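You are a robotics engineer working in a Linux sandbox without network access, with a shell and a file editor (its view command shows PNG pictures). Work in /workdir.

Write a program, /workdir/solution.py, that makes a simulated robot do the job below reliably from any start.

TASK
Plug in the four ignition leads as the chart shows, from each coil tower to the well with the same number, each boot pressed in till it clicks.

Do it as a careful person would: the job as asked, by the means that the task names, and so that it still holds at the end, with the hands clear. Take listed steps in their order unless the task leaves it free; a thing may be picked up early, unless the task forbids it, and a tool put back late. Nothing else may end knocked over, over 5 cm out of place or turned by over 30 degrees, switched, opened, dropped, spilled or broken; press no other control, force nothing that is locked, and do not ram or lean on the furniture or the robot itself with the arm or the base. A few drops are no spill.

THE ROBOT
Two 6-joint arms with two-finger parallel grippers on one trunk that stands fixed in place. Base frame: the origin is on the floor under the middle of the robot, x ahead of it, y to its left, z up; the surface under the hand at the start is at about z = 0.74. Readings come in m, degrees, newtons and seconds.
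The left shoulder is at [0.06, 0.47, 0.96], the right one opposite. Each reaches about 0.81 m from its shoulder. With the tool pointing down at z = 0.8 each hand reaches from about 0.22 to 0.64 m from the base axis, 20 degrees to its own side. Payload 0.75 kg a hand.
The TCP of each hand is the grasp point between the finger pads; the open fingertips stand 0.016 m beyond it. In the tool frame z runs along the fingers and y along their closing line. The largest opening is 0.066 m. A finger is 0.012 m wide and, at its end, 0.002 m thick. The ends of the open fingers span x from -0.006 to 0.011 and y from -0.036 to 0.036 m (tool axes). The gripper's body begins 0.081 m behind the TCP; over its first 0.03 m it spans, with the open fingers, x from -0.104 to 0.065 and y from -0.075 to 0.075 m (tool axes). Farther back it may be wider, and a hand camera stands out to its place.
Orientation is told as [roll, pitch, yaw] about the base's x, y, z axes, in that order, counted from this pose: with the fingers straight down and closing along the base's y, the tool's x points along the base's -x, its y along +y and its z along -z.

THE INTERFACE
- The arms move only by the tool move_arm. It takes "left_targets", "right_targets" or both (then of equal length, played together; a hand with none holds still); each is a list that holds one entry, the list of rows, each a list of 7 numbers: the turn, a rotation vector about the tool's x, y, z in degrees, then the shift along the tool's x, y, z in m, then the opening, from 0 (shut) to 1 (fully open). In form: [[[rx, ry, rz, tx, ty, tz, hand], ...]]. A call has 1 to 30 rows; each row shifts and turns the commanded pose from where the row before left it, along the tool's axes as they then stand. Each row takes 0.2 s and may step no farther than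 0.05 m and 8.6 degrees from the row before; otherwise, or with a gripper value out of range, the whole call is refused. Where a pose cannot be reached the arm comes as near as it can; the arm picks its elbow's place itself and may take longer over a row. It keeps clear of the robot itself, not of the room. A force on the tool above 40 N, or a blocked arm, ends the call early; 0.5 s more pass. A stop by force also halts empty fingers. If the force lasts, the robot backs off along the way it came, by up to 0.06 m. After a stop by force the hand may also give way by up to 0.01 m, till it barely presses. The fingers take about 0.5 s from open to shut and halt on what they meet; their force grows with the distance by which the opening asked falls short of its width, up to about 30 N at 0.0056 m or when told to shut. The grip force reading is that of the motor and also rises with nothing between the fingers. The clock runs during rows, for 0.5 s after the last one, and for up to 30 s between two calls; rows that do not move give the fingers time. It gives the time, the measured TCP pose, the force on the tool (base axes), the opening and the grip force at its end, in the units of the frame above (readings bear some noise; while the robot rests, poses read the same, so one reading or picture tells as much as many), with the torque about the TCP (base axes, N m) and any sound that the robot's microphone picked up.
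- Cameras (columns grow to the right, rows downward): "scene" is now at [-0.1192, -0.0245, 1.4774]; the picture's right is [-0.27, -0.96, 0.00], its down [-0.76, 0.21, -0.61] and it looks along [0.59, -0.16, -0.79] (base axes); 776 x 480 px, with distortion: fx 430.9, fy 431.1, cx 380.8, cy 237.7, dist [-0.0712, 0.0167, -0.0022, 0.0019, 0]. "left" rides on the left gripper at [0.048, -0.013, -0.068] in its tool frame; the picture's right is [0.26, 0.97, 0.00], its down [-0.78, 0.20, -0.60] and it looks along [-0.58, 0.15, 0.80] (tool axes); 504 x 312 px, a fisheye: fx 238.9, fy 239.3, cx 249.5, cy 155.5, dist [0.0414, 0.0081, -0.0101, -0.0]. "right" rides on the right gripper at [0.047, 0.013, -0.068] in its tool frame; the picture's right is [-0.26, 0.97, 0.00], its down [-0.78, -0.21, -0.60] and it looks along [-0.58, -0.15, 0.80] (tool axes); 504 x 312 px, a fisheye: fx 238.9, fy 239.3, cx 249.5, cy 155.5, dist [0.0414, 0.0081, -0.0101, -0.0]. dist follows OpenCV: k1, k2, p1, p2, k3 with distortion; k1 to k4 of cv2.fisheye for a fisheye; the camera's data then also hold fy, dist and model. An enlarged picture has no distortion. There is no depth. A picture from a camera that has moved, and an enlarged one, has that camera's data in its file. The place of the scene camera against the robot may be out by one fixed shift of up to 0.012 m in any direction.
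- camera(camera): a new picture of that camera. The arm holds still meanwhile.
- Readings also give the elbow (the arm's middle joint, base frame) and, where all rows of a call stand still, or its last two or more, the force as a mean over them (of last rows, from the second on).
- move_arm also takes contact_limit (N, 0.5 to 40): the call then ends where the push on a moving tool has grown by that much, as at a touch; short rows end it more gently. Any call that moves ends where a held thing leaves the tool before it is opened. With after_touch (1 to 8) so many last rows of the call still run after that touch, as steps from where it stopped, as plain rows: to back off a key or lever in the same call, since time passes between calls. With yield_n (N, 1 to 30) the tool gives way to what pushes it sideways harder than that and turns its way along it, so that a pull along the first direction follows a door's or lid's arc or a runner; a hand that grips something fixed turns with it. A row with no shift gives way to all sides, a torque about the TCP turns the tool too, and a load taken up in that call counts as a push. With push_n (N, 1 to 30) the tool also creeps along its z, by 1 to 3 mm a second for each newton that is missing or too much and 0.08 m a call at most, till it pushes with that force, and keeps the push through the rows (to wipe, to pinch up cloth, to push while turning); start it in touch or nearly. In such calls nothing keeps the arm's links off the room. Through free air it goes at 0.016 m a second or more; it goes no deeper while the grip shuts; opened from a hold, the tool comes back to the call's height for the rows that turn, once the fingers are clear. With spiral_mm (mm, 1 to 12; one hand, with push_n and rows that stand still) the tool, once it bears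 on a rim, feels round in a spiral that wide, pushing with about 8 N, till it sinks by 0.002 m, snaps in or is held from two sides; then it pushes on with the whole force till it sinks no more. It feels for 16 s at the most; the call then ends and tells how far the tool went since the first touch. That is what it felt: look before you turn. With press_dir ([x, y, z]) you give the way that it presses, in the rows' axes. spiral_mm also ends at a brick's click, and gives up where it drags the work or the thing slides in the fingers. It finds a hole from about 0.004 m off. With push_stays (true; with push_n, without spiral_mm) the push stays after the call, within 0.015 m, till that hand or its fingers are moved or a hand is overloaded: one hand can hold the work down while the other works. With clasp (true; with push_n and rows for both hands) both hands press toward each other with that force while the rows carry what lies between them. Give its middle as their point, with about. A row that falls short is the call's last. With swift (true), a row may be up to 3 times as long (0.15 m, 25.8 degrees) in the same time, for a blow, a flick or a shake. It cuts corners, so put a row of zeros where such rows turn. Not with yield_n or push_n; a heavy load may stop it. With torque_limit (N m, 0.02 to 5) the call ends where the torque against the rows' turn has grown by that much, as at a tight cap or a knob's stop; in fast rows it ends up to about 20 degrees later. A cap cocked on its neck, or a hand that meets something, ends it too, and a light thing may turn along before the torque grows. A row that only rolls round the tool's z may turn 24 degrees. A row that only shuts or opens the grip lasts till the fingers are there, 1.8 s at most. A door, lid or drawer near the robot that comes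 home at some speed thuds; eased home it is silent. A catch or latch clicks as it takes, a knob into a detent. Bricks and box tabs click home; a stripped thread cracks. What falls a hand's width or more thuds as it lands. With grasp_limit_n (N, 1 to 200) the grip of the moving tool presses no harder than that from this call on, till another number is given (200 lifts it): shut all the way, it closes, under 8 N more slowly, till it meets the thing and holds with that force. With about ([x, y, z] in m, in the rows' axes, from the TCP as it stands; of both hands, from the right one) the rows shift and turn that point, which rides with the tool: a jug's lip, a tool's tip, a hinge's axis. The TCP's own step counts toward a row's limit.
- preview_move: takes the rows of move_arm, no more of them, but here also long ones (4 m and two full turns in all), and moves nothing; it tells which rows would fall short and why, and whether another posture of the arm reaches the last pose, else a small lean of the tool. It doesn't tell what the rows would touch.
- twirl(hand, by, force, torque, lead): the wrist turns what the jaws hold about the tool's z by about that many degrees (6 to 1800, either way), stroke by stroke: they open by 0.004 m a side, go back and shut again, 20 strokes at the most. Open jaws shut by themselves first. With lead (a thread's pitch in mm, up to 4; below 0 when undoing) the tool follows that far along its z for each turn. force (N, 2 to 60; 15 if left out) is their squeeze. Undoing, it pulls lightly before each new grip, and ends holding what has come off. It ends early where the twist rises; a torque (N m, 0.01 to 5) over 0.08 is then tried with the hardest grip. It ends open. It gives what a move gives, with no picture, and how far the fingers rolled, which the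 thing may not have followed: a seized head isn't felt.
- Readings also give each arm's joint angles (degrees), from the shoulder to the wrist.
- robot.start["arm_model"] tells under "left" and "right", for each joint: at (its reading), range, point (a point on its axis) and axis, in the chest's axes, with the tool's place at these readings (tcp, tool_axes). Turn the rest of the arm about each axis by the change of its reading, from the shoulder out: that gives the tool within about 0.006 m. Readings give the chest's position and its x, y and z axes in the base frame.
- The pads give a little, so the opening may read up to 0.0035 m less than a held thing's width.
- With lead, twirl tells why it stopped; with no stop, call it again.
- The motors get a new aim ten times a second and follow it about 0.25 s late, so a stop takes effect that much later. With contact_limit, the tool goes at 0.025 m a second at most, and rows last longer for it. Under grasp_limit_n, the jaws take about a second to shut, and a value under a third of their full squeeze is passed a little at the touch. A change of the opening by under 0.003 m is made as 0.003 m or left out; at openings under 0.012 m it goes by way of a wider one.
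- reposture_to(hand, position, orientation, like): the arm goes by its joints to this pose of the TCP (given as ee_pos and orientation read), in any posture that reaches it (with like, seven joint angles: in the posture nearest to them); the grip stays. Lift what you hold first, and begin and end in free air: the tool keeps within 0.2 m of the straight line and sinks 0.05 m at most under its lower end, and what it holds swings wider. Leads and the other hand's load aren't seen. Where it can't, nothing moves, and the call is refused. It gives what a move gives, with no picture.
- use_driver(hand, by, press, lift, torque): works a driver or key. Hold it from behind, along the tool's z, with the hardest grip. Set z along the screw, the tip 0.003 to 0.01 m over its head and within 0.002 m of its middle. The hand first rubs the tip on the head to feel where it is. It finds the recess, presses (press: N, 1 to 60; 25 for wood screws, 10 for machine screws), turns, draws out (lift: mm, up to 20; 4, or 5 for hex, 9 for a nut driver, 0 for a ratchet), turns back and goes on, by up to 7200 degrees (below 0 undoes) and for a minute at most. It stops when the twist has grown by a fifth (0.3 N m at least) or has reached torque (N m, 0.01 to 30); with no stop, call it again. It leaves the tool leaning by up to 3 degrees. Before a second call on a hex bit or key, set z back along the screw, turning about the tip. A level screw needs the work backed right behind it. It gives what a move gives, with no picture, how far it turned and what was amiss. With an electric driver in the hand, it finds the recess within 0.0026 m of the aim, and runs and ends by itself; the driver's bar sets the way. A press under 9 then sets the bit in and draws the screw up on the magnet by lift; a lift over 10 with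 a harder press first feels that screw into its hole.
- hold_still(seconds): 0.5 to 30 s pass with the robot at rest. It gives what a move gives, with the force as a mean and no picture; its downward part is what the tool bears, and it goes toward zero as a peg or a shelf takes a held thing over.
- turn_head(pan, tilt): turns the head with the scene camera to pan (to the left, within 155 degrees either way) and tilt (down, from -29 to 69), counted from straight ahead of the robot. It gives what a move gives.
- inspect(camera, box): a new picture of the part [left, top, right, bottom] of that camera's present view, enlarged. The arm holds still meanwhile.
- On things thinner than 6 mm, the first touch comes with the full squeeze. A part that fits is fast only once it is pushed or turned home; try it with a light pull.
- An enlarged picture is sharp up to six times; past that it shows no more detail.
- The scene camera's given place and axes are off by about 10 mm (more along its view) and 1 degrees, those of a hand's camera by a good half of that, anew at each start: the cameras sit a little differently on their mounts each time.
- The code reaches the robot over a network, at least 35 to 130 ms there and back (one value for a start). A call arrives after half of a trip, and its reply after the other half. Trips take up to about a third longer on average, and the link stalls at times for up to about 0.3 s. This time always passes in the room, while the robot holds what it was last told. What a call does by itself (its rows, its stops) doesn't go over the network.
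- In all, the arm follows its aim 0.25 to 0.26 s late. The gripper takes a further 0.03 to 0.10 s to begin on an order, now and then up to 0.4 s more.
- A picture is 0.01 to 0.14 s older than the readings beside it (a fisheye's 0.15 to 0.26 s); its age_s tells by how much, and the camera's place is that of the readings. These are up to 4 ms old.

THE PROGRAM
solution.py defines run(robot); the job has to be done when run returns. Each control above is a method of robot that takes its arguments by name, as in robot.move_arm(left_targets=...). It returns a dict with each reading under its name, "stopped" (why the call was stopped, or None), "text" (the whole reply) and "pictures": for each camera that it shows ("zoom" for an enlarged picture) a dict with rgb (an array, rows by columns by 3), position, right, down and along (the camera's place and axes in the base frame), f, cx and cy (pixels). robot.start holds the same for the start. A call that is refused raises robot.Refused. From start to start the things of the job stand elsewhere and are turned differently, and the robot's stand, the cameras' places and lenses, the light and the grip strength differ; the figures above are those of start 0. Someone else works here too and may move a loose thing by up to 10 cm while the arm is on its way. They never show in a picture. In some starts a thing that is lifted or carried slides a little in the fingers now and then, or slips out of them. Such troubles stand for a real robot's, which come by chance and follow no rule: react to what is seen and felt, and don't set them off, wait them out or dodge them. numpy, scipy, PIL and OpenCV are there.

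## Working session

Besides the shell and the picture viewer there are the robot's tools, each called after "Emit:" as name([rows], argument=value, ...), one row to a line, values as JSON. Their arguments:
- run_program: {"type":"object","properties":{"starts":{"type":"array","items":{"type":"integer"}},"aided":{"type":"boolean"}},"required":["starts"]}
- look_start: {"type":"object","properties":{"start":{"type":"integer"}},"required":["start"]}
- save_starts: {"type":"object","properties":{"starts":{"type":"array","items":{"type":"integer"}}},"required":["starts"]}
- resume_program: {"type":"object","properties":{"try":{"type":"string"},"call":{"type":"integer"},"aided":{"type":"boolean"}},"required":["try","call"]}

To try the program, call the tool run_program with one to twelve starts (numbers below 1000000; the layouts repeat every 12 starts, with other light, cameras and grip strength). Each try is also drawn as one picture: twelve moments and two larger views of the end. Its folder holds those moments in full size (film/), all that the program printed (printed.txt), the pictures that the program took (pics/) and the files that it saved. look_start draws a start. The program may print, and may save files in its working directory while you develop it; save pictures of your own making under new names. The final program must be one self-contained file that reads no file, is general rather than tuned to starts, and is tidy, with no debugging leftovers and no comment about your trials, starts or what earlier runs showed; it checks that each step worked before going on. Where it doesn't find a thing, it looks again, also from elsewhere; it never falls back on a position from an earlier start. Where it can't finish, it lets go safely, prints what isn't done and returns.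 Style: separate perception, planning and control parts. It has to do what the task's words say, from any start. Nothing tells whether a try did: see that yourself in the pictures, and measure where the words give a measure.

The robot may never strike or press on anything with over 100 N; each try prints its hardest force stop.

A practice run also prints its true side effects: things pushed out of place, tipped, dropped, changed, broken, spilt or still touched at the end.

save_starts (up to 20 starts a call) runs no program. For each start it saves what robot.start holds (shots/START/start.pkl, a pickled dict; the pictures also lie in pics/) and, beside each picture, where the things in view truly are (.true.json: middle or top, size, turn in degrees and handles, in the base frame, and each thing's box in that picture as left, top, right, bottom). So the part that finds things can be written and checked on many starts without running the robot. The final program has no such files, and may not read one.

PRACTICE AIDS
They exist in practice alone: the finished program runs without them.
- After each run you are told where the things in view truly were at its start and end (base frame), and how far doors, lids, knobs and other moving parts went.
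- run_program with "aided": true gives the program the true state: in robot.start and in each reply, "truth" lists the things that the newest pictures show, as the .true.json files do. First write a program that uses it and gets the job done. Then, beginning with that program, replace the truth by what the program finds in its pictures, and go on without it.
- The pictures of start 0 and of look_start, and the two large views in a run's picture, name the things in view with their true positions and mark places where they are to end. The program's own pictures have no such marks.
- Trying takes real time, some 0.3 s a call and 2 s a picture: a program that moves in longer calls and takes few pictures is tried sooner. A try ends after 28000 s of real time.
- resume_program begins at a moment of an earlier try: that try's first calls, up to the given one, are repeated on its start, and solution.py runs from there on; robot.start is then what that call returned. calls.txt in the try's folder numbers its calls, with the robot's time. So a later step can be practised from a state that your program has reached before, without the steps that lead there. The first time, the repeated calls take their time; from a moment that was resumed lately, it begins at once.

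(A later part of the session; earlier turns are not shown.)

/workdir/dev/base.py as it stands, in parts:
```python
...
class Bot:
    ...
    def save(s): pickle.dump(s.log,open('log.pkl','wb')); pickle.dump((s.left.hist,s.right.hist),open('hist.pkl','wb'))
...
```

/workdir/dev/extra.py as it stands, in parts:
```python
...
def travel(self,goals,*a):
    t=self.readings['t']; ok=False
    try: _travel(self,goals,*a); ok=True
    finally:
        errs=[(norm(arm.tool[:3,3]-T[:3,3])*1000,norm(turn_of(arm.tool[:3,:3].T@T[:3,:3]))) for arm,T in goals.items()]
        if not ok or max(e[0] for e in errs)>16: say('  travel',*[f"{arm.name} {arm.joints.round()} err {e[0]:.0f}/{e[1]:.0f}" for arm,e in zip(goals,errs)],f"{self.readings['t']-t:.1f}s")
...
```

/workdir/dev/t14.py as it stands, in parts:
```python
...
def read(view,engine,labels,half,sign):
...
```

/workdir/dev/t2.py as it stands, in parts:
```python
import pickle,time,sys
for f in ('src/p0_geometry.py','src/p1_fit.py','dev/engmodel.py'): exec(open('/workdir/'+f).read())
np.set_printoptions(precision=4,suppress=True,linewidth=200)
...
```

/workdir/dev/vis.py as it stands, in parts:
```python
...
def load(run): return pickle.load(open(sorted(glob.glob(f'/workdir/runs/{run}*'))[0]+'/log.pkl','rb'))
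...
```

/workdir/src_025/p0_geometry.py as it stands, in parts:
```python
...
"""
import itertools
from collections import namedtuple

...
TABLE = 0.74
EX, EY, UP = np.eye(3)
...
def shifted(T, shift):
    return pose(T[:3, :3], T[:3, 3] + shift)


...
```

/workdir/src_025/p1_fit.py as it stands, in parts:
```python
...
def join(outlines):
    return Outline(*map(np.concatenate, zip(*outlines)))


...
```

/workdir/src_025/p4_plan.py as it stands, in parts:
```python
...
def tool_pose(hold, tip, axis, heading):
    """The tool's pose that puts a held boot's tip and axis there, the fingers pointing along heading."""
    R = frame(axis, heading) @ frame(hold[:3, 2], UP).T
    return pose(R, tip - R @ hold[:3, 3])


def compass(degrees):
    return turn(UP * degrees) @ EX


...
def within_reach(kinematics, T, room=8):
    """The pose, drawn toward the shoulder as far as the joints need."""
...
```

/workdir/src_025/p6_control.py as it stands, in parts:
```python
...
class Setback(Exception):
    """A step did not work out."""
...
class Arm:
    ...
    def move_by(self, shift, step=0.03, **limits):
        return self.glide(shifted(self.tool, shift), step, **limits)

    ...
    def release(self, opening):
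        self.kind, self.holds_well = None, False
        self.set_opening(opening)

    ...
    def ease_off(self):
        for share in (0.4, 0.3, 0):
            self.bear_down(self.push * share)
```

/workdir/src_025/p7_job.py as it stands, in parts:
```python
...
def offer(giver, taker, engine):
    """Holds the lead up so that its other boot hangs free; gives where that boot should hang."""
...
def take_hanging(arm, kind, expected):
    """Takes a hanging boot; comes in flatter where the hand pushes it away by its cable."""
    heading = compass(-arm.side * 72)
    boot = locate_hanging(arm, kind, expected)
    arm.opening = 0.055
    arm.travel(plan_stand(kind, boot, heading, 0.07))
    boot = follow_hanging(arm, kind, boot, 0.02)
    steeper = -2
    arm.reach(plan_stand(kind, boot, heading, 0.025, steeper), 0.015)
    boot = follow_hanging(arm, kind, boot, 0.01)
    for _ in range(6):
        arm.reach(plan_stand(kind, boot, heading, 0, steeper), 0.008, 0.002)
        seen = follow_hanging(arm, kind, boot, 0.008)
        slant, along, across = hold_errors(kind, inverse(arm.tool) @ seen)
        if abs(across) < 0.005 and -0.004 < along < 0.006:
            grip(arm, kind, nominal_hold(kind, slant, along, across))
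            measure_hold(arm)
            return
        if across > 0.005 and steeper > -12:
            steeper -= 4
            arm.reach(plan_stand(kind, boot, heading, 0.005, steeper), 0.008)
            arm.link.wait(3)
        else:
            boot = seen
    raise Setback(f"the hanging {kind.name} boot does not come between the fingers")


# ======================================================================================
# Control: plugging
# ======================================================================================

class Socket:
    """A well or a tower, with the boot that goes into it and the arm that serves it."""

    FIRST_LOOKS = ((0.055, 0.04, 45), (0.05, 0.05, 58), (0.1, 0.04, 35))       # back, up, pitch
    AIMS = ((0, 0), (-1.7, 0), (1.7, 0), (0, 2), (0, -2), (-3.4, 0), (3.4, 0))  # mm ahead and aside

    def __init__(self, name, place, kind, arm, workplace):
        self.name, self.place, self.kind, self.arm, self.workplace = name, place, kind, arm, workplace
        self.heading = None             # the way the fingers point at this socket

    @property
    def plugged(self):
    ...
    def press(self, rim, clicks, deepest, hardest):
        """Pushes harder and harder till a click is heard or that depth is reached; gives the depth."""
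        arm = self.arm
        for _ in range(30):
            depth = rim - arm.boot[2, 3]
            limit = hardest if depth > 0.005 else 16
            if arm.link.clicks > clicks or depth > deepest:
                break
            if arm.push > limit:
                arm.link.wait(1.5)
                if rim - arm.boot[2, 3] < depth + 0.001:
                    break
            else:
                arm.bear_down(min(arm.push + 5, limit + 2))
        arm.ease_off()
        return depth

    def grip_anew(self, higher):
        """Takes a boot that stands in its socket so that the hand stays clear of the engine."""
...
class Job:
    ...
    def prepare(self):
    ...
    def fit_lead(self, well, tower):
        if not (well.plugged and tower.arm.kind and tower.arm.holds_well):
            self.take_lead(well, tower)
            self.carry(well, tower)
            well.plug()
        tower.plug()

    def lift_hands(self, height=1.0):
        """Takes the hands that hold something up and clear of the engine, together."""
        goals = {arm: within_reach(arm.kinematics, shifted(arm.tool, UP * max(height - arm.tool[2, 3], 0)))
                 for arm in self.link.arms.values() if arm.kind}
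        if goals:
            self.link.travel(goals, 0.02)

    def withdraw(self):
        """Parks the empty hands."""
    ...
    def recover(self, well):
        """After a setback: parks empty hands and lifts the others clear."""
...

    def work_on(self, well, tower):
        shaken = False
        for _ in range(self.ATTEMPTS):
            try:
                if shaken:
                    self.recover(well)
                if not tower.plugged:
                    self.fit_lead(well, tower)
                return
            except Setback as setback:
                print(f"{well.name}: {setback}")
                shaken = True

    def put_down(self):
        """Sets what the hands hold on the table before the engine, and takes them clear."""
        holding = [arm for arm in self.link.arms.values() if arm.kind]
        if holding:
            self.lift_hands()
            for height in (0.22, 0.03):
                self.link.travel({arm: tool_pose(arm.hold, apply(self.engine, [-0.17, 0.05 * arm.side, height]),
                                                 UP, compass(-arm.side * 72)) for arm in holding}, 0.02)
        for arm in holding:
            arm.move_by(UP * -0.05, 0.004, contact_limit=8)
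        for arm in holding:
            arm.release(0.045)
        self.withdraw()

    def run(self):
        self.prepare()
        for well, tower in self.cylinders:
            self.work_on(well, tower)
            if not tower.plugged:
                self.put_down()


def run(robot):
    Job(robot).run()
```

```bash
cd /workdir && cat src/p1_fit.py src/p2_models.py
```

```text
# ======================================================================================
# Perception: cameras and the fitting of outlines to pictures
# ======================================================================================

# How brightness, redness and yellowness change from inside an outline to outside it.
DARK, BRIGHT, BLUE = np.array([[1.7, 0, 0], [-1.7, 0, 0], [1.2, 0, 0.4]])
RED, GOLD, ANY = np.array([[0, -0.6, 0], [0, 0, -0.8], [0, 0, 0]])

Outline = namedtuple("Outline", "point tangent outward contrast")
Fit = namedtuple("Fit", "pose x support cost")


def join(outlines):
    return Outline(*map(np.concatenate, zip(*outlines)))


def select(outline, keep):
    return Outline(*(part[keep] for part in outline))


def piece(point, tangent, outward, contrast):
    point = np.atleast_2d(point)
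    return Outline(point, *(np.broadcast_to(v, point.shape) for v in (tangent, outward, contrast)))


def segment(a, b, outward, contrast, spacing=0.003):
    a, b = np.asarray(a, float), np.asarray(b, float)
    n = max(int(norm(b - a) / spacing), 1)
    return piece(a + np.outer((np.arange(n) + 0.5) / n, b - a), unit(b - a), outward, contrast)


def circle(centre, radius, contrast, n=16):
    a = np.arange(n) * 2 * np.pi / n
    outward = np.column_stack([np.cos(a), np.sin(a), 0 * a])
    return piece(centre + radius * outward, np.cross(UP, outward), outward, contrast)


def rectangle(centre, half, contrast):
    return join([segment(centre + (n - t) * half, centre + (n + t) * half, n, contrast)
                 for n, t in ((EX, EY), (-EX, EY), (EY, EX), (-EY, EX))])


def behind_boxes(eye, points, boxes):
    """Which points are hidden from the eye by boxes given as (low corner, high corner)."""
    ray = points - eye + 1e-9
    hidden = np.zeros(len(points), bool)
    for low, high in boxes:
        a, b = (low - eye) / ray, (high - eye) / ray
        enter, leave = np.minimum(a, b).max(1), np.maximum(a, b).min(1)
        hidden |= (enter < leave) & (enter < 0.99) & (leave > 0)
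    return hidden


class View:
    """A picture with the model and the place of its camera."""

    def __init__(self, picture):
        self.rgb = np.asarray(picture["rgb"])
        self.size = np.array(self.rgb.shape[1::-1])
        self.focal = np.array([picture["f"], picture.get("fy", picture["f"])])
        self.centre = np.array([picture["cx"], picture["cy"]])
        self.fisheye = picture.get("model") == "fisheye"
        self.dist = np.asarray(picture.get("dist", np.zeros(5)), float)
        u, _, vt = np.linalg.svd(np.column_stack([picture[k] for k in ("right", "down", "along")]))
        self.pose = pose(u @ vt, picture["position"])
        self.smooth = cv2.GaussianBlur(self.rgb.astype(np.float32), (0, 0), 0.7)
        self._slopes = {}

    def pixels(self, points):
        """Pixels of points given in the camera's frame."""
        x, y, z = np.moveaxis(np.asarray(points, float), -1, 0)
        if self.fisheye:
            r = np.hypot(x, y) + 1e-12
            t = np.minimum(np.arctan2(r, z), 1.45)
            gain = t * np.polyval([*self.dist[::-1], 1], t * t) / r
            a, b = x * gain, y * gain
        else:
            k1, k2, p1, p2, k3 = self.dist
            a, b = x / np.maximum(z, 1e-3), y / np.maximum(z, 1e-3)
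            r2 = np.minimum(a * a + b * b, 4)
            gain = np.polyval([k3, k2, k1, 1], r2)
            a, b = (a * gain + 2 * p1 * a * b + p2 * (r2 + 2 * a * a),
                    b * gain + 2 * p2 * a * b + p1 * (r2 + 2 * b * b))
        return np.stack([a, b], -1) * self.focal + self.centre

    def project(self, points):
        """Pixels of points given in the base frame."""
        return self.pixels(apply(inverse(self.pose), points))

    def rays(self, pixels):
        """Directions of pixels in the base frame."""
        pixels = np.asarray(pixels, float)
        m = (pixels - self.centre) / self.focal
        for _ in range(8):
            r = norm(m)[..., None] + 1e-9
            ray = np.concatenate([m * np.sin(r) / r, np.cos(r)] if self.fisheye else [m, r * 0 + 1], -1)
            m = m + (pixels - self.pixels(ray)) / self.focal
        return unit(ray) @ self.pose[:3, :3].T

    def at_height(self, pixels, z):
        ray, eye = self.rays(pixels), self.pose[:3, 3]
        return eye + ray * ((z - eye[2]) / ray[..., 2:])

    def shows(self, pixels, margin=3):
        inside = ((pixels > margin) & (pixels < self.size - 1 - margin)).all(-1)
        return inside & (norm((pixels - self.centre) / self.focal) < 1.08) if self.fisheye else inside

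    @staticmethod
    def sample(image, pixels):
        grid = pixels.reshape(len(pixels), -1, 2).astype(np.float32)
        values = cv2.remap(image, grid, None, cv2.INTER_LINEAR)
        return values.reshape(pixels.shape[:-1] + image.shape[2:])

    def slopes(self, blur):
        """Gradients of brightness, redness and yellowness along the columns and the rows."""
        if blur not in self._slopes:
            r, g, b = cv2.split(cv2.GaussianBlur(self.rgb.astype(np.float32), (0, 0), blur))
            light = (r + g + b) / 3
            image = cv2.merge([light, np.log((r + 25) / (g + 25)), np.log((g + 25) / (b + 25))])
            gain = np.full_like(image, (blur + 0.6) / 32)
            gain[..., 0] /= cv2.GaussianBlur(light, (0, 0), 5) + 40
            self._slopes[blur] = [cv2.Scharr(image, -1, *order) * gain for order in ((1, 0), (0, 1))]
        return self._slopes[blur]

    def edge_strength(self, pixels, normal, contrast, blur):
        """Strength, 0 to 1, of the wanted edge of each outline point at several pixels."""
        gx, gy = (self.sample(g, pixels) for g in self.slopes(blur))
        nx, ny = normal[:, :1, None], normal[:, 1:, None]

        def change(slope):
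            return np.where(contrast.any(1)[:, None], np.einsum("nkc,nc->nk", slope, contrast),
                            norm(slope * [1.2, 1, 2]))

        strength = np.maximum(change(gx * nx + gy * ny) - 0.3 * np.abs(change(gy * nx - gx * ny)), 0)
        return strength / (strength + 0.08)


class Fitter:
    """Fits a shape to a view.

    shape(eye) gives the outline that an eye in the shape's own frame sees, and place(x) the
    shape's pose in the base frame. The parameters x are expected near 0, within about spread.
    hidden(points), for points in the base frame, tells which of them something else covers.
    """

    def __init__(self, view, shape, place, spread, hidden=None):
        self.view, self.shape, self.place, self.hidden = view, shape, place, hidden
        self.spread = np.asarray(spread, float)
        self.to_camera = inverse(view.pose)

    def pixels(self, x, points):
        return self.view.pixels(apply(self.to_camera @ self.place(x), points))

    def contour(self, x):
        """The visible outline with its pixels and their outward normals."""
        T = self.place(x)
        outline = self.shape(apply(np.linalg.inv(T), self.view.pose[:3, 3]))
        pixels = self.pixels(x, outline.point)
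        along = self.pixels(x, outline.point + 2e-4 * outline.tangent) - pixels
        out = self.pixels(x, outline.point + 2e-4 * outline.outward) - pixels
        normal = unit(along[:, ::-1] * [1, -1])
        normal *= np.sign((normal * out).sum(1))[:, None]
        keep = self.view.shows(pixels)
        if self.hidden:
            keep &= ~self.hidden(apply(T, outline.point))
        return select(outline, keep), pixels[keep], normal[keep]

    def solve(self, x, points, normal, target, weight, tolerance):
        """Robust least squares that brings the points onto their target lines."""
        for _ in range(3):
            now = self.pixels(x, points)
            error = ((target - now) * normal).sum(1)
            J = np.column_stack([((self.pixels(x + step, points) - now) * normal).sum(1) * 100
                                 for step in np.diag(self.spread) / 100])
            w = weight / (1 + (error / tolerance) ** 2) / max(tolerance, 1) ** 2
            x = x + self.spread * np.linalg.solve(J.T @ (J * w[:, None]) + np.eye(len(x)),
                                                  J.T @ (w * error) - x / self.spread)
        return x

    def matches(self, x, reach):
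        """For each outline point, the best edge within reach along its normal."""
        outline, pixels, normal = self.contour(x)
        if len(pixels) < 8:
            return None
        steps = np.arange(-reach - 0.5, reach + 0.6, 0.5)
        strength = self.view.edge_strength(pixels[:, None] + normal[:, None] * steps[:, None], normal,
                                           outline.contrast, 0.7 if reach < 5 else 1.3)
        before, mid, after = strength[:, :-2], strength[:, 1:-1], strength[:, 2:]
        merit = mid * ((mid >= before) & (mid > after)) * np.exp(-(steps[1:-1] / reach) ** 2)
        best = np.arange(len(pixels)), merit.argmax(1)
        bend = np.minimum(before[best] + after[best] - 2 * mid[best], -1e-6)
        offset = steps[1:-1][best[1]] + np.clip(0.25 * (before[best] - after[best]) / bend, -0.5, 0.5)
        return outline, pixels, normal, offset, mid[best] * (merit[best] > 0)

    def refine(self, x, reaches=(8, 6, 4, 3, 2, 2)):
        for reach in reaches:
            found = self.matches(x, reach)
            if found is None:
                return Fit(self.place(x), x, 0, np.inf)
            outline, pixels, normal, offset, strength = found
            x = self.solve(x, outline.point, normal, pixels + normal * offset[:, None], strength, reach / 3)
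        support = strength * np.exp(-(offset / 1.5) ** 2)
        return Fit(self.place(x), x, support.mean(), ((x / self.spread) ** 2).sum() / 2 - support.sum())

    def slide(self, x, reach):
        """Slides the outline over the picture; gives the two best places as (score, x, shift)."""
        outline, pixels, normal = self.contour(x)
        if len(pixels) < 8:
            return []
        steps = np.arange(-reach, reach + 1, 2.0)
        shifts = np.stack(np.meshgrid(steps, steps), -1).reshape(-1, 2)
        score = self.view.edge_strength(pixels[:, None] + shifts, normal, outline.contrast, 2.0).mean(0)
        first = score.argmax()
        second = (score * (norm(shifts - shifts[first]) > 8)).argmax()
        return [(score[i], x, shifts[i]) for i in (first, second)]

    def search(self, guesses, reach, keep=6):
        """The best fit from some guesses of x, each of which may be off by reach pixels."""
        places = [p for x in guesses for p in self.slide(np.asarray(x, float), reach)]
        fits = [Fit(self.place(0 * self.spread), 0 * self.spread, 0, np.inf)]
        for _, x, shift in sorted(places, key=lambda p: -p[0])[:keep]:
            outline, pixels, normal = self.contour(x)
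            fits.append(self.refine(self.solve(x, outline.point, normal, pixels + shift, 1000, 100)))
        return min(fits, key=lambda fit: fit.cost)


# ======================================================================================
# Perception: the shapes of the engine, the fingers and the boots
# ======================================================================================

# The engine's frame lies on the table under the middle of the wells, x away from the robot.
WELLS = [np.array([0, y, 0.0726]) for y in (0.105, 0.035, -0.035, -0.105)]
TOWERS = [np.array([x, y, 0.0646]) for x in (-0.0663, -0.1103) for y in (0.024, -0.024)]
WELL_LABELS = [np.array([-0.0235, w[1], 0.0668]) for w in WELLS]
TOWER_LABELS = [np.array([t[0], 0.0399 * np.sign(t[1]), 0.0409]) for t in TOWERS]
WELL_LABEL_HALF, TOWER_LABEL_HALF = np.array([[0.005, 0.0074, 0], [0.0074, 0.0058, 0]])
PLATE = np.array([(x, y, 0) for x, y in [(0.047, 0.1648), (-0.0428, 0.1648), (-0.0428, 0.0676), (-0.14, 0.0676),
                                         (-0.14, -0.0676), (-0.0428, -0.0676), (-0.0428, -0.1648), (0.047, -0.1648)]])
ENGINE_BOXES = (
    [(np.array(low), np.array(high)) for low, high in [
        ((-0.031, -0.139, 0), (0.035, 0.139, 0.065)), ((-0.042, -0.146, 0), (0.046, 0.146, 0.009)),
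        ((-0.123, -0.049, 0), (-0.053, 0.049, 0.040)), ((-0.102, -0.057, 0), (-0.074, 0.057, 0.032))]]
    + [(t - [0.009, 0.009, 0.03], t + [0.009, 0.009, -0.001]) for t in TOWERS]
    + [(w - [0.012, 0.012, 0.01], w + [0.012, 0.012, -0.001]) for w in WELLS])


def bare_engine_outline(eye):
    """The plate, the wells, the towers and the labels, less the flat things that are seen edge on."""
    parts, flats = [], []
    for a, b in zip(PLATE, np.roll(PLATE, -1, 0)):
        outward = np.cross(unit(b - a), UP)
        lift = UP * (0 if (eye - a) @ outward > 0 else 0.0046)
        parts.append(segment(a + lift, b + lift, outward, BLUE, 0.004))
    for well, label in zip(WELLS, WELL_LABELS):
        frame_of_label = rectangle(label, WELL_LABEL_HALF, DARK)
        flats += [circle(well, 0.0072, DARK, 20), select(frame_of_label, frame_of_label.outward[:, 0] < 0.5)]
        for rim in (circle(well, 0.0148, ANY, 28), circle(well - UP * 0.0058, 0.0153, ANY, 28)):
            parts.append(select(rim, rim.outward @ unit(flat(eye - well)) > 0.1))
    for tower, label in zip(TOWERS, TOWER_LABELS):
        side, rim = unit(np.cross(UP, eye - tower)), circle(tower, 0.0094, ANY)
        near = rim.outward @ (eye - tower) > 0
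        flats += [circle(tower, 0.004, DARK, 12), select(rim, near), rectangle(label, TOWER_LABEL_HALF, BRIGHT)]
        parts += [select(rim, ~near)] + [
            segment(tower + s * 0.0097 - UP * 0.002, tower + s * 0.0097 - UP * 0.015, s, DARK) for s in (side, -side)]
    flats = join(flats)
    return join(parts + [select(flats, unit(eye - flats.point)[:, 2] > 0.1)])


def engine_outline(eye, seated=()):
    """The engine with the boots that sit in it, given as (kind, place of the tip)."""
    outlines = [bare_engine_outline(eye)]
    for kind, tip in seated:
        boot = kind.outline(eye - tip)
        shown = (boot.point[:, 2] > kind.seat + 0.002) & (boot.point[:, 2] < kind.length - 0.001)
        outlines.append(select(boot._replace(point=boot.point + tip), shown))
    for own, (kind, tip) in enumerate(seated, 1):
        outlines = [part if i == own else select(part, ~kind.hides(eye - tip, part.point - tip))
                    for i, part in enumerate(outlines)]
    outline = join(outlines)
    return select(outline, ~behind_boxes(eye, outline.point, ENGINE_BOXES))


def finger_outline(width):
    """The ends of both fingers as the hand's camera sees them, in the tool's frame."""
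    parts = []
    for s in (1, -1):
        front, outer, back, inner = (np.array([x, s * (width / 2 + y), z]) for x, y, z in (
            (0.010, 0, 0.016), (0.0138, 0.0078, -0.004), (-0.0005, 0, 0.016), (-0.0076, 0, -0.02)))
        parts += [segment(front, outer, s * EY, DARK, 0.0018), segment(front, back, UP, DARK, 0.0013),
                  segment(back, inner, -s * EY, DARK)]
    return join(parts)


def behind_fingers(eye, points, width):
    """Which points the fingers hide from the hand's camera, all in the tool's frame."""
    ray = points - eye
    crossing = eye + ray * ((0.010 - eye[0]) / np.minimum(ray[:, :1], -1e-6))
    beside = np.abs(crossing[:, 1]) - width / 2
    return (beside > -0.002) & (crossing[:, 2] < np.clip(0.019 - 1.1 * beside, -0.025, 0.019))


class BootKind:
    """A boot as a body of revolution; its frame lies in the tip, z toward the cable.

    The profile's rows are the distance from the tip and the radius, in mm, and the contrast of
    the face that ends there. grip is where the fingers take it, seat how deep it goes in, support
    how well a picture has to bear out its outline, and bias how much nearer it looks when held.
    """

    def __init__(self, name, profile, grip, seat, support, bias):
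        self.name, self.grip, self.seat, self.support, self.bias = name, grip, seat, support, bias
        self.along, self.radii = np.array([row[:2] for row in profile]).T / 1000
        self.contrasts = [row[2] for row in profile[1:]]
        self.length, self.radius = self.along[-2], self.radii.max()

    def middle(self, boot):
        return apply(boot, UP * self.length / 2)

    def hides(self, eye, points):
        """Which points the boot and the start of its cable hide from the eye, all in its frame."""
        ray = points - eye
        nearest = eye + ray * np.clip(-flat(ray) @ eye / norm(flat(ray)) ** 2, 0, 1)[:, None]
        return norm(flat(nearest)) < np.interp(nearest[:, 2], self.along, self.radii, left=-1) + 0.001

    def outline(self, eye):
        toward = unit(flat(eye))
        side = np.cross(UP, toward)
        normals = unit(np.column_stack([np.diff(self.along), -np.diff(self.radii)]))
        # Each face is seen from its middle line round to this angle on either side.
        limits = np.arccos(np.clip(
            (self.radii[:-1] * normals[:, 0] - normals[:, 1] * (eye[2] - self.along[:-1]))
            / np.maximum(normals[:, 0] * norm(flat(eye)), 1e-9), -1, 1))

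        def radial(a):
            return np.multiply.outer(np.cos(a), toward) + np.multiply.outer(np.sin(a), side)

        def arc(i, first, last, normal, contrast):
            n = int(abs(last - first) * self.radii[i] / 0.001 + 0.5)
            out = radial(first + (last - first) * (np.arange(n) + 0.5) / max(n, 1))
            return piece(out * self.radii[i] + UP * self.along[i], np.cross(UP, out),
                         out * normal[0] + UP * normal[1], contrast)

        parts = []
        for (i, limit), s in itertools.product(enumerate(limits), (1, -1)):
            if 0 < limit < np.pi:
                out = radial(s * limit)
                a, b = (out * self.radii[k] + UP * self.along[k] for k in (i, i + 1))
                parts.append(segment(a, b, out * normals[i, 0] + UP * normals[i, 1], self.contrasts[i], 0.002))
            if i == 0:
                continue
            (r0, z0), (r1, z1) = normals[i - 1], normals[i]
            if r0 * z1 - z0 * r1 > 0:
                parts.append(arc(i, s * limits[i - 1], s * limit, normals[i - 1] + normals[i], self.contrasts[i]))
            elif self.contrasts[i - 1] is not self.contrasts[i]:
                thin, outward = (i, -1) if r1 > r0 else (i - 1, 1)
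                parts.append(arc(i, 0, s * min(limits[i - 1], limit), (0, outward), self.contrasts[thin]))
        outline = join(parts)
        # Leave out what the boot itself hides and what is seen against the same material.
        steps = np.arange(-0.021, 0.04, 0.002)
        ray = outline.point[:, None] + unit(eye - outline.point)[:, None] * steps[:, None]
        inside = norm(ray[..., :2]) < np.interp(ray[..., 2], self.along, self.radii, left=0, right=0) - 0.0003
        material = np.array(self.contrasts)[np.searchsorted(self.along[1:-1], ray[..., 2])]
        same = (material == outline.contrast[:, None]).all(-1)
        return select(outline, ~(inside & (same | (steps > 0.002))).any(1))


BLACK = BootKind("black", [(0, 0, None), (0, 5.5, DARK), (1.5, 7, DARK), (32, 7, DARK), (32, 9.5, DARK),
                           (33, 10.5, DARK), (56, 10.5, DARK), (60, 8, DARK), (60, 5.7, DARK), (70, 4.5, DARK),
                           (70, 3.5, -RED), (76, 3.5, RED)], grip=0.046, seat=0.032, support=0.55, bias=0.0011)
GREY = BootKind("grey", [(0, 0, None), (0, 2.8, GOLD), (1.2, 4, GOLD), (15, 4, GOLD), (15, 8, ANY),
                         (16, 9, ANY), (38.5, 9, ANY), (43, 6.5, ANY), (43, 5.5, ANY), (53, 4.5, ANY),
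                         (53, 3.5, -RED), (59, 3.5, RED)], grip=0.032, seat=0.015, support=0.36, bias=0.0005)
```

```bash
cd /workdir && cat src/p3_find.py; cat dev/extra.py dev/shim.py dev/sum.py dev/show.py; ls; ls tries 2>/dev/null | tail -20
```

```text
# ======================================================================================
# Perception: finding things in pictures
# ======================================================================================

def ramp(value, zero, one):
    return np.clip((value - zero) / (one - zero), 0, 1)


def colour_maps(view):
    """How red, black, grey and golden each pixel is, with the pale table taken as white."""
    pixels = view.smooth[::4, ::4].reshape(-1, 3)
    white = np.median(pixels[pixels.min(1) > np.percentile(pixels.min(1), 70)], 0)
    r, g, b = np.moveaxis((view.smooth + 6) / (white + 6), -1, 0)
    red = ramp(r / np.maximum(g, b), 1.6, 2.4) * ramp(r, 0.12, 0.25)
    black = ramp(np.maximum(r, g), 0.45, 0.28) * (1 - red)
    grey = ramp(b / r, 0.8, 1.0) * ramp(g, 0.15, 0.3) * ramp(g, 1.0, 0.85)
    gold = ramp(b / g, 0.75, 0.55) * ramp(g / r, 0.5, 0.65) * ramp(r, 0.2, 0.35)
    maps = dict(red=red, black=black, grey=grey, gold=gold, no_black=1 - black)
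    return {name: m.astype(np.float32) for name, m in maps.items()}


# Patches of a boot and its surroundings: a colour, the distances from the tip and from the axis in mm.
PATCHES = {
    BLACK: [("red", (73, 77, 81), (0,)), ("black", (36, 44, 52), (-7, 0, 7)), ("black", (4, 12, 20, 28), (-3, 3)),
            ("black", (58, 62, 66), (0,)), ("no_black", (6, 14, 22), (-13, 13))],
    GREY: [("red", (56, 60, 64), (0,)), ("grey", (19, 27, 35), (-5, 0, 5)), ("gold", (3, 7, 11), (-2, 0, 2)),
           ("grey", (41, 45, 49), (0,))],
}


def spot_boots(view, kind, locate, axes, count):
    """Rough poses of boots that continue a red cable.

    locate(pixels) gives the points in space at which cable seen at these pixels may lie, and
    axes are the directions from the tip to the cable that are tried.
    """
    maps = colour_maps(view)
    ends = locate(np.argwhere(maps["red"] > 0.7)[:, ::-1].astype(float))
    ends = ends[np.unique(np.round(ends / 0.003), axis=0, return_index=True)[1]][:20000]
    if not len(ends):
        return []
    tips, scores = [], []
    for axis in axes:
        tip = ends - axis * (kind.length + 0.002)
        side = unit(np.cross(axis, tip - view.pose[:3, 3]))
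        score = 1
        for colour, along, across in PATCHES[kind]:
            s, d = np.array(list(itertools.product(along, across))).T[..., None] / 1000
            score = score * view.sample(maps[colour], view.project(tip[:, None] + s * axis + d * side[:, None])).mean(1)
        tips.append(tip)
        scores.append(score)
    tips, scores, found = np.array(tips), np.array(scores), []
    middles = view.project(tips + np.asarray(axes)[:, None] * kind.length / 2)
    while len(found) < count and scores.max() > 0.05:
        i, j = np.unravel_index(scores.argmax(), scores.shape)
        found.append(pose(frame(axes[i], view.pose[:3, 2]), tips[i, j]))
        scores[norm(middles - middles[i, j]) < 0.015 * view.focal[0] / norm(tips[i, j] - view.pose[:3, 3])] = 0
    return found


def fit_boot(view, kind, guess, spread, hidden=None, reach=6, depths=(0,)):
    """Refines a boot's pose; spread is that of its turns about x and y and of its shifts."""
    middle = UP * kind.length / 2
    fitter = Fitter(view, kind.outline, lambda x: guess @ nudge(np.insert(x, 2, 0), middle), spread, hidden)
    sight = unit(middle - apply(inverse(guess), view.pose[:3, 3]))
    return fitter.search([np.r_[0, 0, sight * depth] for depth in depths], reach, 2 * len(depths))


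def lying_boots(view, kind, table, within, hidden=None, spread=0.002):
    """Poses of the boots of a kind that lie on a table of that height, where within(points) holds."""
    def locate(pixels):
        points = view.at_height(pixels, table + kind.radius)
        return points[within(points)]

    boots = []
    for guess in spot_boots(view, kind, locate, [turn(UP * a) @ EX for a in np.arange(0, 360, 7.5)], 8):
        guess = pose(frame(guess[:3, 2], UP), guess[:3, 3])
        fit = fit_boot(view, kind, guess, [8, 3, spread, 0.006, 0.006], hidden)
        if fit.support > kind.support and all(norm(fit.pose[:3, 3] - b[:3, 3]) > 0.012 for b in boots):
            boots.append(fit.pose)
    return boots


def hanging_boot(view, kind, expected, within, hidden):
    """The pose of a boot that hangs on its cable within so far of where it is expected; or None."""
    eye, near = view.pose[:3, 3], kind.middle(expected)

    def locate(pixels):
        ranges = norm(near - eye) + np.arange(-within, within + 0.001, 0.012)
        points = (eye + view.rays(pixels) * ranges[ranges > 0.05, None, None]).reshape(-1, 3)
        return points[norm(points - near) < within + kind.length / 2]

    ahead, side = unit(flat(near - eye)), unit(np.cross(UP, near - eye))
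    axes = [turn(ahead * a) @ turn(side * b) @ UP for a in range(-48, 49, 6) for b in (-15, 15)]
    spread = [15, 15, 0.02, 0.02, 0.02]
    fits = [fit_boot(view, kind, guess, spread, hidden) for guess in spot_boots(view, kind, locate, axes, 4)]
    best = min(fits, key=lambda fit: fit.cost, default=None)
    return best.pose if best and best.support > kind.support * 0.85 else None


def track_boot(view, kind, boot, within, hidden):
    """The pose of a boot near the camera that was last seen within so far of where it is; or None."""
    guess = pose(frame(boot[:3, 2], view.pose[:3, 2]), boot[:3, 3])
    distance = norm(kind.middle(boot) - view.pose[:3, 3])
    fit = fit_boot(view, kind, guess, [5, 4, within, within, within], hidden, int(1.3 * view.focal[0] * within / distance),
                   within * np.array([-1.2, -0.6, 0, 0.6, 1.2]))
    return fit.pose if fit.support > kind.support * 0.7 else None


def held_boot(view, kind, tool, width, expected, sure=False):
    """The fit of a boot between the fingers, which squash it; expected is its pose in the tool."""
    pinch = UP * kind.grip
    eye = apply(inverse(tool), view.pose[:3, 3])
    squash = min((width + 0.0012) / (2 * kind.radius), 1)

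    def rigid(x):
        return expected @ nudge(np.insert(x[:5], 2, 0), pinch)

    def hidden(points):
        local = apply(inverse(tool), points)
        return behind_fingers(eye, local, width) & (local[:, 2] > -0.012) & (np.abs(local[:, 1]) > width / 2 - 0.001)

    fitter = Fitter(view, kind.outline, lambda x: tool @ rigid(x) @ np.diag([1, squash + x[5], 1, 1]),
                    [3, 10, 0.004, 0.0015, 0.008, 0.08], hidden)
    guesses = [np.zeros(6)] if sure else [(0, a, d, 0, s, 0) for a in (-14, 0, 14) for d in (-0.004, 0.004)
                                           for s in (-0.008, 0, 0.008)]
    fit = fitter.search(guesses, int(view.focal[0] / 16))
    return fit._replace(pose=rigid(fit.x))


def find_engine(view):
    """The engine's pose in a picture of the whole table."""
    fitter = Fitter(view, engine_outline, lambda x: pose(turn(UP * x[2]), [0.54 + x[0], x[1], TABLE]), [0.1, 0.1, 15])
    return fitter.search([(0, y, a) for y in (-0.12, 0, 0.12) for a in np.arange(-18, 19, 6)], 36)


def fit_engine(view, guess, degrees, metres, hidden=None, seated=()):
    """Refines the engine's pose where the camera may be off by about so much."""
    eye, along = apply(inverse(guess), view.pose[:3, 3]), guess[:3, :3].T @ view.pose[:3, 2]
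    fitter = Fitter(view, lambda at: engine_outline(at, seated), lambda x: guess @ nudge(x, eye),
                    [degrees] * 3 + [metres] * 3, hidden)
    steps = (-1.3, 0, 1.3) if metres > 0.005 else (0,)
    reach = 2 * view.focal[0] * np.hypot(np.radians(degrees), metres / norm(eye))
    return fitter.search([np.r_[along * a * degrees, along * d * metres] for a in steps for d in steps],
                         int(np.clip(reach, 10, 56)))


def digit_shape(ink):
    """A digit's ink, centred and scaled by its moments, as a unit vector."""
    m = cv2.moments(ink + 1e-6)
    centre, spread = np.array([m["m10"], m["m01"]]) / m["m00"], np.sqrt(m["mu02"] / m["m00"])
    grid = np.stack(np.meshgrid(np.linspace(-1.6, 1.6, 16), np.linspace(-2, 2, 20)), -1)
    shape = cv2.GaussianBlur(View.sample(ink, centre + spread * grid), (0, 0), 1)
    return unit((shape - shape.mean()).ravel())


def read_numbers(view, engine, labels, half, light_ink):
    """The numbers, 1 to 4, on four labels of the engine; None if they are not clear."""
    digits = [digit_shape(cv2.putText(np.zeros((80, 80), np.uint8), digit, (18, 62), cv2.FONT_HERSHEY_SIMPLEX,
                                      2, 255, 7).astype(np.float32)) for digit in "1234"]
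    steps = np.linspace(0.84, -0.84, 32)
    grid = steps[:, None, None] * half[0] * EX + steps[None, :, None] * min(half[1], 0.006) * EY
    likeness = []
    for label in labels:
        patch = view.sample(view.smooth, view.project(apply(engine, label + grid))).mean(-1) * (1 if light_ink else -1)
        paper, ink = np.percentile(patch, (30, 98))
        likeness.append(digits @ digit_shape(ramp(patch, 0.65 * paper + 0.35 * ink, ink + 1e-3).astype(np.float32)))
    ranked = sorted((np.array(likeness)[range(4), order].sum(), order) for order in itertools.permutations(range(4)))
    return [digit + 1 for digit in ranked[-1][1]] if ranked[-1][0] > ranked[-2][0] + 0.1 else None


def fit_fingers(view, tool, width):
    """The pose of the tool that agrees with where its open fingers are seen."""
    outline, eye = finger_outline(width), apply(inverse(tool), view.pose[:3, 3])
    fitter = Fitter(view, lambda _: outline, lambda x: tool @ nudge(x, eye), [0.3, 0.3, 0.6, 0.007, 0.005, 0.008])
    return fitter.search([np.r_[0, 0, 0, unit(eye) * d] for d in np.arange(-0.021, 0.022, 0.003)], 50, 12)


def scene_correction(view, engine):
    """The turn about the scene camera, and the shift, that stand the seen engine on the table."""
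    level = turn(UP * turn_of(engine[:3, :3])[2]) @ engine[:3, :3].T
    turned = nudge(np.r_[turn_of(level), 0, 0, 0], view.pose[:3, 3])
    way = unit(view.pose[:3, 2] - UP)
    return shifted(turned, way * (TABLE - (turned @ engine)[2, 3]) / way[2])


TRACE=['Job.fit_lead','Job.recover','Job.carry','pick','offer','take_hanging','Socket.plug','Socket.unplug','Socket.grip_anew','Job.put_down','Socket.draw_out','Socket.line_up']
Job.ATTEMPTS=4
def _stop(self): raise Setback('gave up')
Job.put_down=_stop
_travel=Link.travel
def travel(self,goals,*a):
    t=self.readings['t']; ok=False
    try: _travel(self,goals,*a); ok=True
    finally:
        errs=[(norm(arm.tool[:3,3]-T[:3,3])*1000,norm(turn_of(arm.tool[:3,:3].T@T[:3,:3]))) for arm,T in goals.items()]
        if not ok or max(e[0] for e in errs)>16: say('  travel',*[f"{arm.name} {arm.joints.round()} err {e[0]:.0f}/{e[1]:.0f}" for arm,e in zip(goals,errs)],f"{self.readings['t']-t:.1f}s")
Link.travel=travel
def snap_scene(link): link.picture('scene',[170,70,610,345])
_mh=measure_hold
def measure_hold(arm,*a,**k):
    v=_mh(arm,*a,**k); say('   hold',np.array(hold_errors(arm.kind,arm.hold))*[1,1000,1000],'w',arm.width,'' if arm.holds_well else 'POOR'); return v
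_press=Socket.press
def press(self,rim,clicks,*k):
    a=self.arm; rec=[]; bd=a.bear_down; p0=a.boot[:3,3].copy()
    def b(f): bd(f); rec.append(f"{(rim-a.boot[2,3])*1000:.0f}:{a.push:.0f}/{norm(a.wrench[:2]):.0f}"+('*' if a.link.clicks>clicks else ''))
    a.bear_down=b; rec.append(f"{(rim-a.boot[2,3])*1000:.0f}:{a.push:.0f}")
    try: d=_press(self,rim,clicks,*k)
    finally: del a.bear_down
    say('   press',self.name,' '.join(rec),'drift',(a.boot[:2,3]-p0[:2])*1000); a.picture()
    if self.kind is GREY or a.link.clicks==clicks: snap_scene(a.link)
    return d
Socket.press=press
_rec=Job.recover
def recover(self,*a): snap_scene(self.link); return _rec(self,*a)
Job.recover=recover
_fh=follow_hanging
def follow_hanging(arm,kind,boot,w):
    T=_fh(arm,kind,boot,w); say(f'   #{len(LOG)-1} follow',kind.middle(T)*1000,np.array(hold_errors(kind,inverse(arm.tool)@T))*[1,1000,1000],'moved',(kind.middle(T)-kind.middle(boot))*1000,f"sup {max(f['support'] for f in LOG[-1]['fits']):.2f}"); return T


# ---- debug shim ----
import pickle,traceback,sys,builtins
np.set_printoptions(precision=1,suppress=True,linewidth=200)
LOG=[]; TXT=[]; N=[0]; LINK=[None]
def say(*a): TXT.append(f'[{N[0]}] '+' '.join(str(x) for x in a))
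_call=Link.call
def call(self,name,**kw):
    LINK[0]=self
    try: r=_call(self,name,**kw)
    except Setback as e: raise
    N[0]+=1
    extra=[l[:200] for l in r['text'].split('\n') if not l.startswith(('t:','left_','right_','chest','head','taken','stops so far')) and 'times;' not in l and 'joints allow' not in l]
    extra=[l for l in extra if 'changed by as much as was asked' not in l and l!='heard: snap']
    if extra: say(name,extra)
    if name in('camera','inspect'):
        LOG.append(dict(n=N[0],cam=kw['camera'],tag=sys._getframe(3).f_code.co_name,pic=list(r['pictures'].values())[0],truth=r.get('truth'),last={k:v for k,v in self.readings.items() if k not in('pictures','text','truth')},fits=[],
                        mounts={a.name:a.mount for a in JOB[0].link.arms.values()},holds={a.name:(a.kind and a.kind.name,a.hold) for a in JOB[0].link.arms.values()}))
    return r
Link.call=call
_search=Fitter.search
def search(self,*a,**k):
    f=_search(self,*a,**k); m=self.matches(f.x,2) if np.isfinite(f.cost) else None; who=sys._getframe(1).f_code.co_name
    if m is not None and LOG: LOG[-1]['fits'].append(dict(who=who,px=m[1],good=m[4]*np.exp(-(m[3]/1.5)**2),x=f.x,support=f.support,pose=f.pose,cam=self.view.pose))
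    if who!='fit_boot': say(f'#{len(LOG)-1}',who,f'sup {f.support:.2f} cost {f.cost:.0f}',f.x*np.where(self.spread<.2,1000,1))
    return f
Fitter.search=search
def traced(name):
    cls,_,short=name.rpartition('.'); fn=getattr(globals()[cls],short) if cls else globals()[short]
    def w(*a,**k):
        say('>',short,*[x.name for x in a if isinstance(x,(Arm,Socket,BootKind))],'t',LINK[0] and LINK[0].readings['t'])
        return fn(*a,**k)
    if cls: setattr(globals()[cls],short,w)
    else: globals()[short]=w
for n_ in TRACE: traced(n_)
_sb=Setback.__init__
def sb(self,*a): _sb(self,*a); say('SETBACK',*a)
Setback.__init__=sb
JOB=[None]; _init=Job.__init__
def init(self,r): JOB[0]=self; _init(self,r)
Job.__init__=init
_run=run
def run(robot):
    try: _run(robot)
    except Exception as e:
        say(traceback.format_exc()[-900:]); print('EXC',repr(e)[:200])
    try:
        JOB[0].link.picture('scene',[170,70,610,345]); say('END t',JOB[0].link.readings['t']); print('plugged',sum(s.plugged for c in JOB[0].cylinders for s in c))
    except Exception: pass
    open('trace.txt','w').write('\n'.join(TXT)+'\n'); pickle.dump(LOG,open('log.pkl','wb'))
# usage: sum.py run  -- one compact block per start
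import sys,glob,re
for d in sorted(glob.glob(f'/workdir/runs/{sys.argv[1]}*')):
    L=open(d+'/trace.txt').read().split('\n'); print('==',d.split('/')[-1],L[-2][:40])
    out=[]; cur=None
    for l in L:
        m=re.match(r'\[(\d+)\] (.*)',l)
        if not m: continue
        n,t=int(m[1]),m[2]
        if t.startswith('> plug'): cur=dict(name=t.split(' t ')[0][7:].replace('well ','W').replace('tower ','T'),n=n,sup=[],hold='',lu=0,press=[]); out.append(cur)
        elif 'SETBACK' in t or 'stopped' in t or 'thud' in t or 'out of reach' in t or 'Traceback' in t: out.append(f'  [{n}] {t[:130]}')
        elif cur is not None and not cur.get('done'):
            if 'fit_engine' in t: cur['sup'].append(t.split('sup ')[1][2:4])
            elif t.strip().startswith('hold'): cur['hold']=' '.join(f'{float(x):.0f}' for x in re.search(r'\[(.*)\]',t)[1].split())
            elif t.startswith('> line_up'): cur['lu']+=1
            elif t.strip().startswith('press'):
                r=re.findall(r'(-?\d+):(-?\d+)(?:/\d+)?(\*?)',t); cur['press'].append(f"{max(int(x[0]) for x in r)}mm/{max(int(x[1]) for x in r)}N{'*' if '*' in t else ''}"); cur['calls']=n-cur['n']; cur['done']='*' in t
    for o in out: print(o if isinstance(o,str) else f"  {o['name']} [{o['n']}+{o.get('calls','')}] hold {o['hold']} sup {','.join(o['sup'])} lu{o['lu']} {' '.join(o['press'])}")
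# usage: show.py run cols width [idx|a:b|tag|cam]
import sys,glob,pickle,cv2,numpy as np
from PIL import Image,ImageDraw
run=sorted(glob.glob(f'/workdir/runs/{sys.argv[1]}*'))[0]; cols=int(sys.argv[2]); W=int(sys.argv[3]); H=int(W*0.62)
log=pickle.load(open(run+'/log.pkl','rb')); ix=[]
for a in sys.argv[4:]:
    if a.lstrip('-').isdigit(): ix.append(int(a)%len(log))
    elif ':' in a: ix+=list(range(len(log)))[slice(*[int(x) if x else None for x in a.split(':')])]
    else: ix+=[i for i,e in enumerate(log) if e['tag'].startswith(a) or e['cam']==a]
ix=ix or range(len(log)); M=Image.new('RGB',(W*cols,H*((len(ix)+cols-1)//cols)))
for i,j in enumerate(ix):
    e=log[j]; a=e['pic']['rgb']; k=min(W/a.shape[1],H/a.shape[0]); a=cv2.resize(a,None,fx=k,fy=k,interpolation=cv2.INTER_CUBIC if k>1 else cv2.INTER_AREA)
    for f in [max([g for g in e["fits"] if g["who"]==w],key=lambda g:g["support"]) for w in {g["who"] for g in e["fits"]}-{"fit_boot"}]+[g for g in e["fits"] if g["who"]=="fit_boot"]:
        if f['who']=='fit_boot' and f['support']<.3: continue
        for p,g in zip(f['px'],f['good']): cv2.circle(a,tuple(int(c) for c in np.round(((p+.5)*k-.5)*16)),11,(0,255,0) if g>.25 else (255,0,255),-1,cv2.LINE_AA,4)
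    im=Image.fromarray(a); ImageDraw.Draw(im).text((3,3),f"{j} n{e['n']} {e['cam']} {e['tag']}",fill=(0,255,255)); M.paste(im,((i%cols)*W,(i//cols)*H))
M.save('/workdir/tmp/a.png')
__pycache__
dev
pics
runs
shots
solution.py
src
src_024
src_025
start0
tmp
```

```bash
cd /workdir && ls runs | tail -8 && ls runs/025_start3 && python3 -c "
import pickle,cv2,numpy as np
from PIL import Image
log=pickle.load(open('runs/025_start3/log.pkl','rb'))
a=log[0]['pic']['rgb']; b=log[-1]['pic']['rgb']
print(a.shape,b.shape)
b=cv2.resize(b,(776,480))
Image.fromarray(np.hstack([a,b])).save('tmp/a.png')
"; du -sh runs; df -h /workdir | tail -1; nproc
```

```text
025_start10
025_start11
025_start3
025_start4
025_start5
025_start6
025_start7
025_start8
calls.txt
film
film.png
log.pkl
pics
printed.txt
solution.py
trace.txt
(480, 776, 3) (481, 776, 3)
1.7G	runs
/dev/vda        252G  3.2G   79G   4% /
2
```

View /workdir/tmp/a.png

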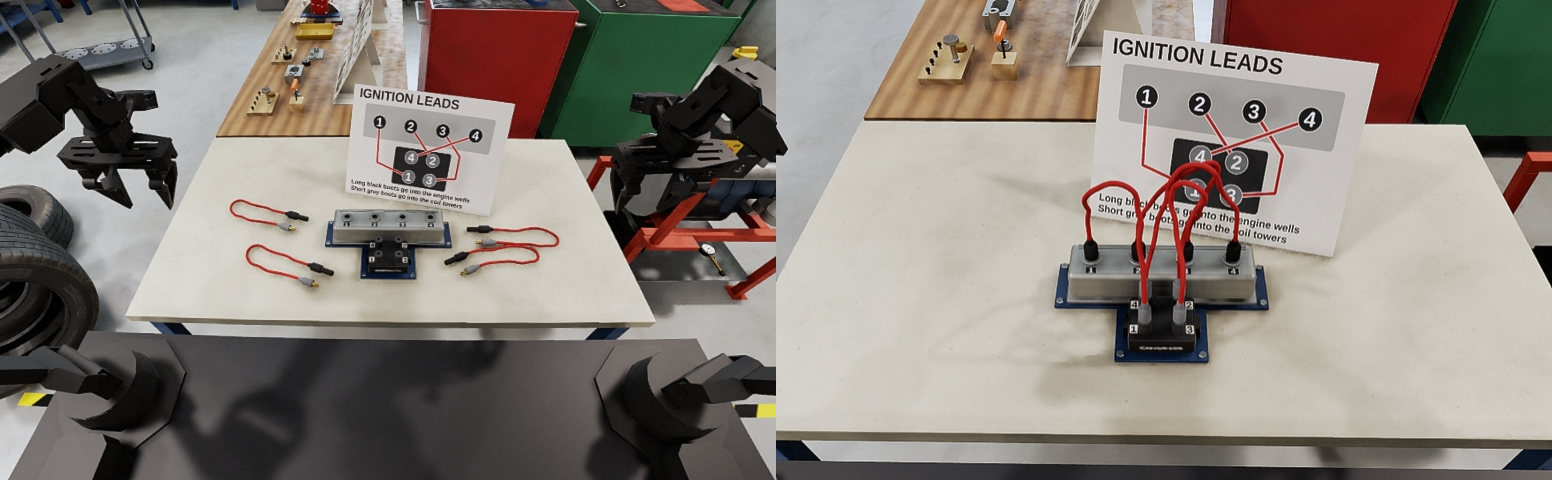

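```bash
cd /workdir && python3 - <<'E'
import re
p='src/p7_job.py'; s=open(p).read()
s=s.replace('''    raise Setback(f"the hanging {kind.name} boot does not come between the fingers")
''','''    raise Setback(f"the hanging {kind.name} boot does not come between the fingers")


def lay_down(arm, engine):
    """Lays the held boot on the table beside the engine, with the rest of its lead trailing."""
    place = [0.46, engine[1, 3] + 0.3 * arm.side, TABLE + 0.035]
    tool = max((tool_pose(arm.hold, place, compass(a), -UP) for a in range(0, 360, 30)), key=arm.kinematics.room)
    arm.travel(within_reach(arm.kinematics, shifted(tool, UP * 0.26)))
    arm.travel(tool, 0.015)
    arm.move_by(UP * -0.04, 0.004, contact_limit=8)
    arm.release(0.045)
''')
s=s.replace('''        self.heading = None             # the way the fingers point at this socket
''','''        self.heading = None             # the way the fingers point at this socket
        self.jammed = False             # a boot is in it that neither clicks nor comes out
''')
s=s.replace('''        arm.ease_off()
        raise Setback(f"the {self.kind.name} boot does not come out of {self.name}")
''','''        arm.ease_off()
        self.jammed = True
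        raise Setback(f"the {self.kind.name} boot does not come out of {self.name}")
''')
i=s.index('    def work_on(self')
s=s[:i]+'''    def work_on(self, well, tower):
        for attempt in range(self.ATTEMPTS):
            try:
                if attempt:
                    self.recover(well)
                if not tower.plugged:
                    self.fit_lead(well, tower)
                return
            except Setback as setback:
                print(f"lead for {well.name}: {setback}")
                if well.jammed or tower.jammed:
                    break
        self.give_up(well, tower)

    def give_up(self, well, tower):
        """Lets go of a lead: on the table, unless one of its boots is in the engine."""
        giver, taker = sorted((well.arm, tower.arm), key=lambda arm: arm.kind is None)
        if giver.kind and not (well.plugged or well.jammed or tower.jammed):
            self.lift_hands()
            offer(giver, taker, self.engine)
            self.withdraw()
            lay_down(giver, self.engine)
        self.let_go()

    def let_go(self):
        """Opens both hands where they are and takes them clear."""
        for arm in self.link.arms.values():
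            if arm.kind:
                arm.release(0.04)
        self.withdraw()

    def run(self):
        try:
            self.prepare()
            for well, tower in self.cylinders:
                self.work_on(well, tower)
        except Setback as setback:
            print(f"the work is broken off: {setback}")
            with contextlib.suppress(Setback):
                self.let_go()
        self.report()

    def report(self):
        empty = [socket.name for lead in self.cylinders for socket in lead if not socket.plugged]
        if not self.cylinders:
            print("not done: no lead is plugged in")
        elif empty:
            print(f"not done: no boot has clicked into {', '.join(empty)}")
        else:
            print("all four leads are plugged in")


def run(robot):
    Job(robot).run()
'''
open(p,'w').write(s)
p='src/p0_geometry.py'; s=open(p).read()
s=s.replace('import itertools\n','import contextlib\nimport itertools\n')
open(p,'w').write(s)
p='dev/extra.py'; s=open(p).read()
s=s.replace("""Job.ATTEMPTS=4
def _stop(self): raise Setback('gave up')
Job.put_down=_stop
""","").replace("'Job.put_down'","'Job.give_up','lay_down'")
open(p,'w').write(s)
E
bash dev/build.sh && echo ok
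```

```text
ok
```

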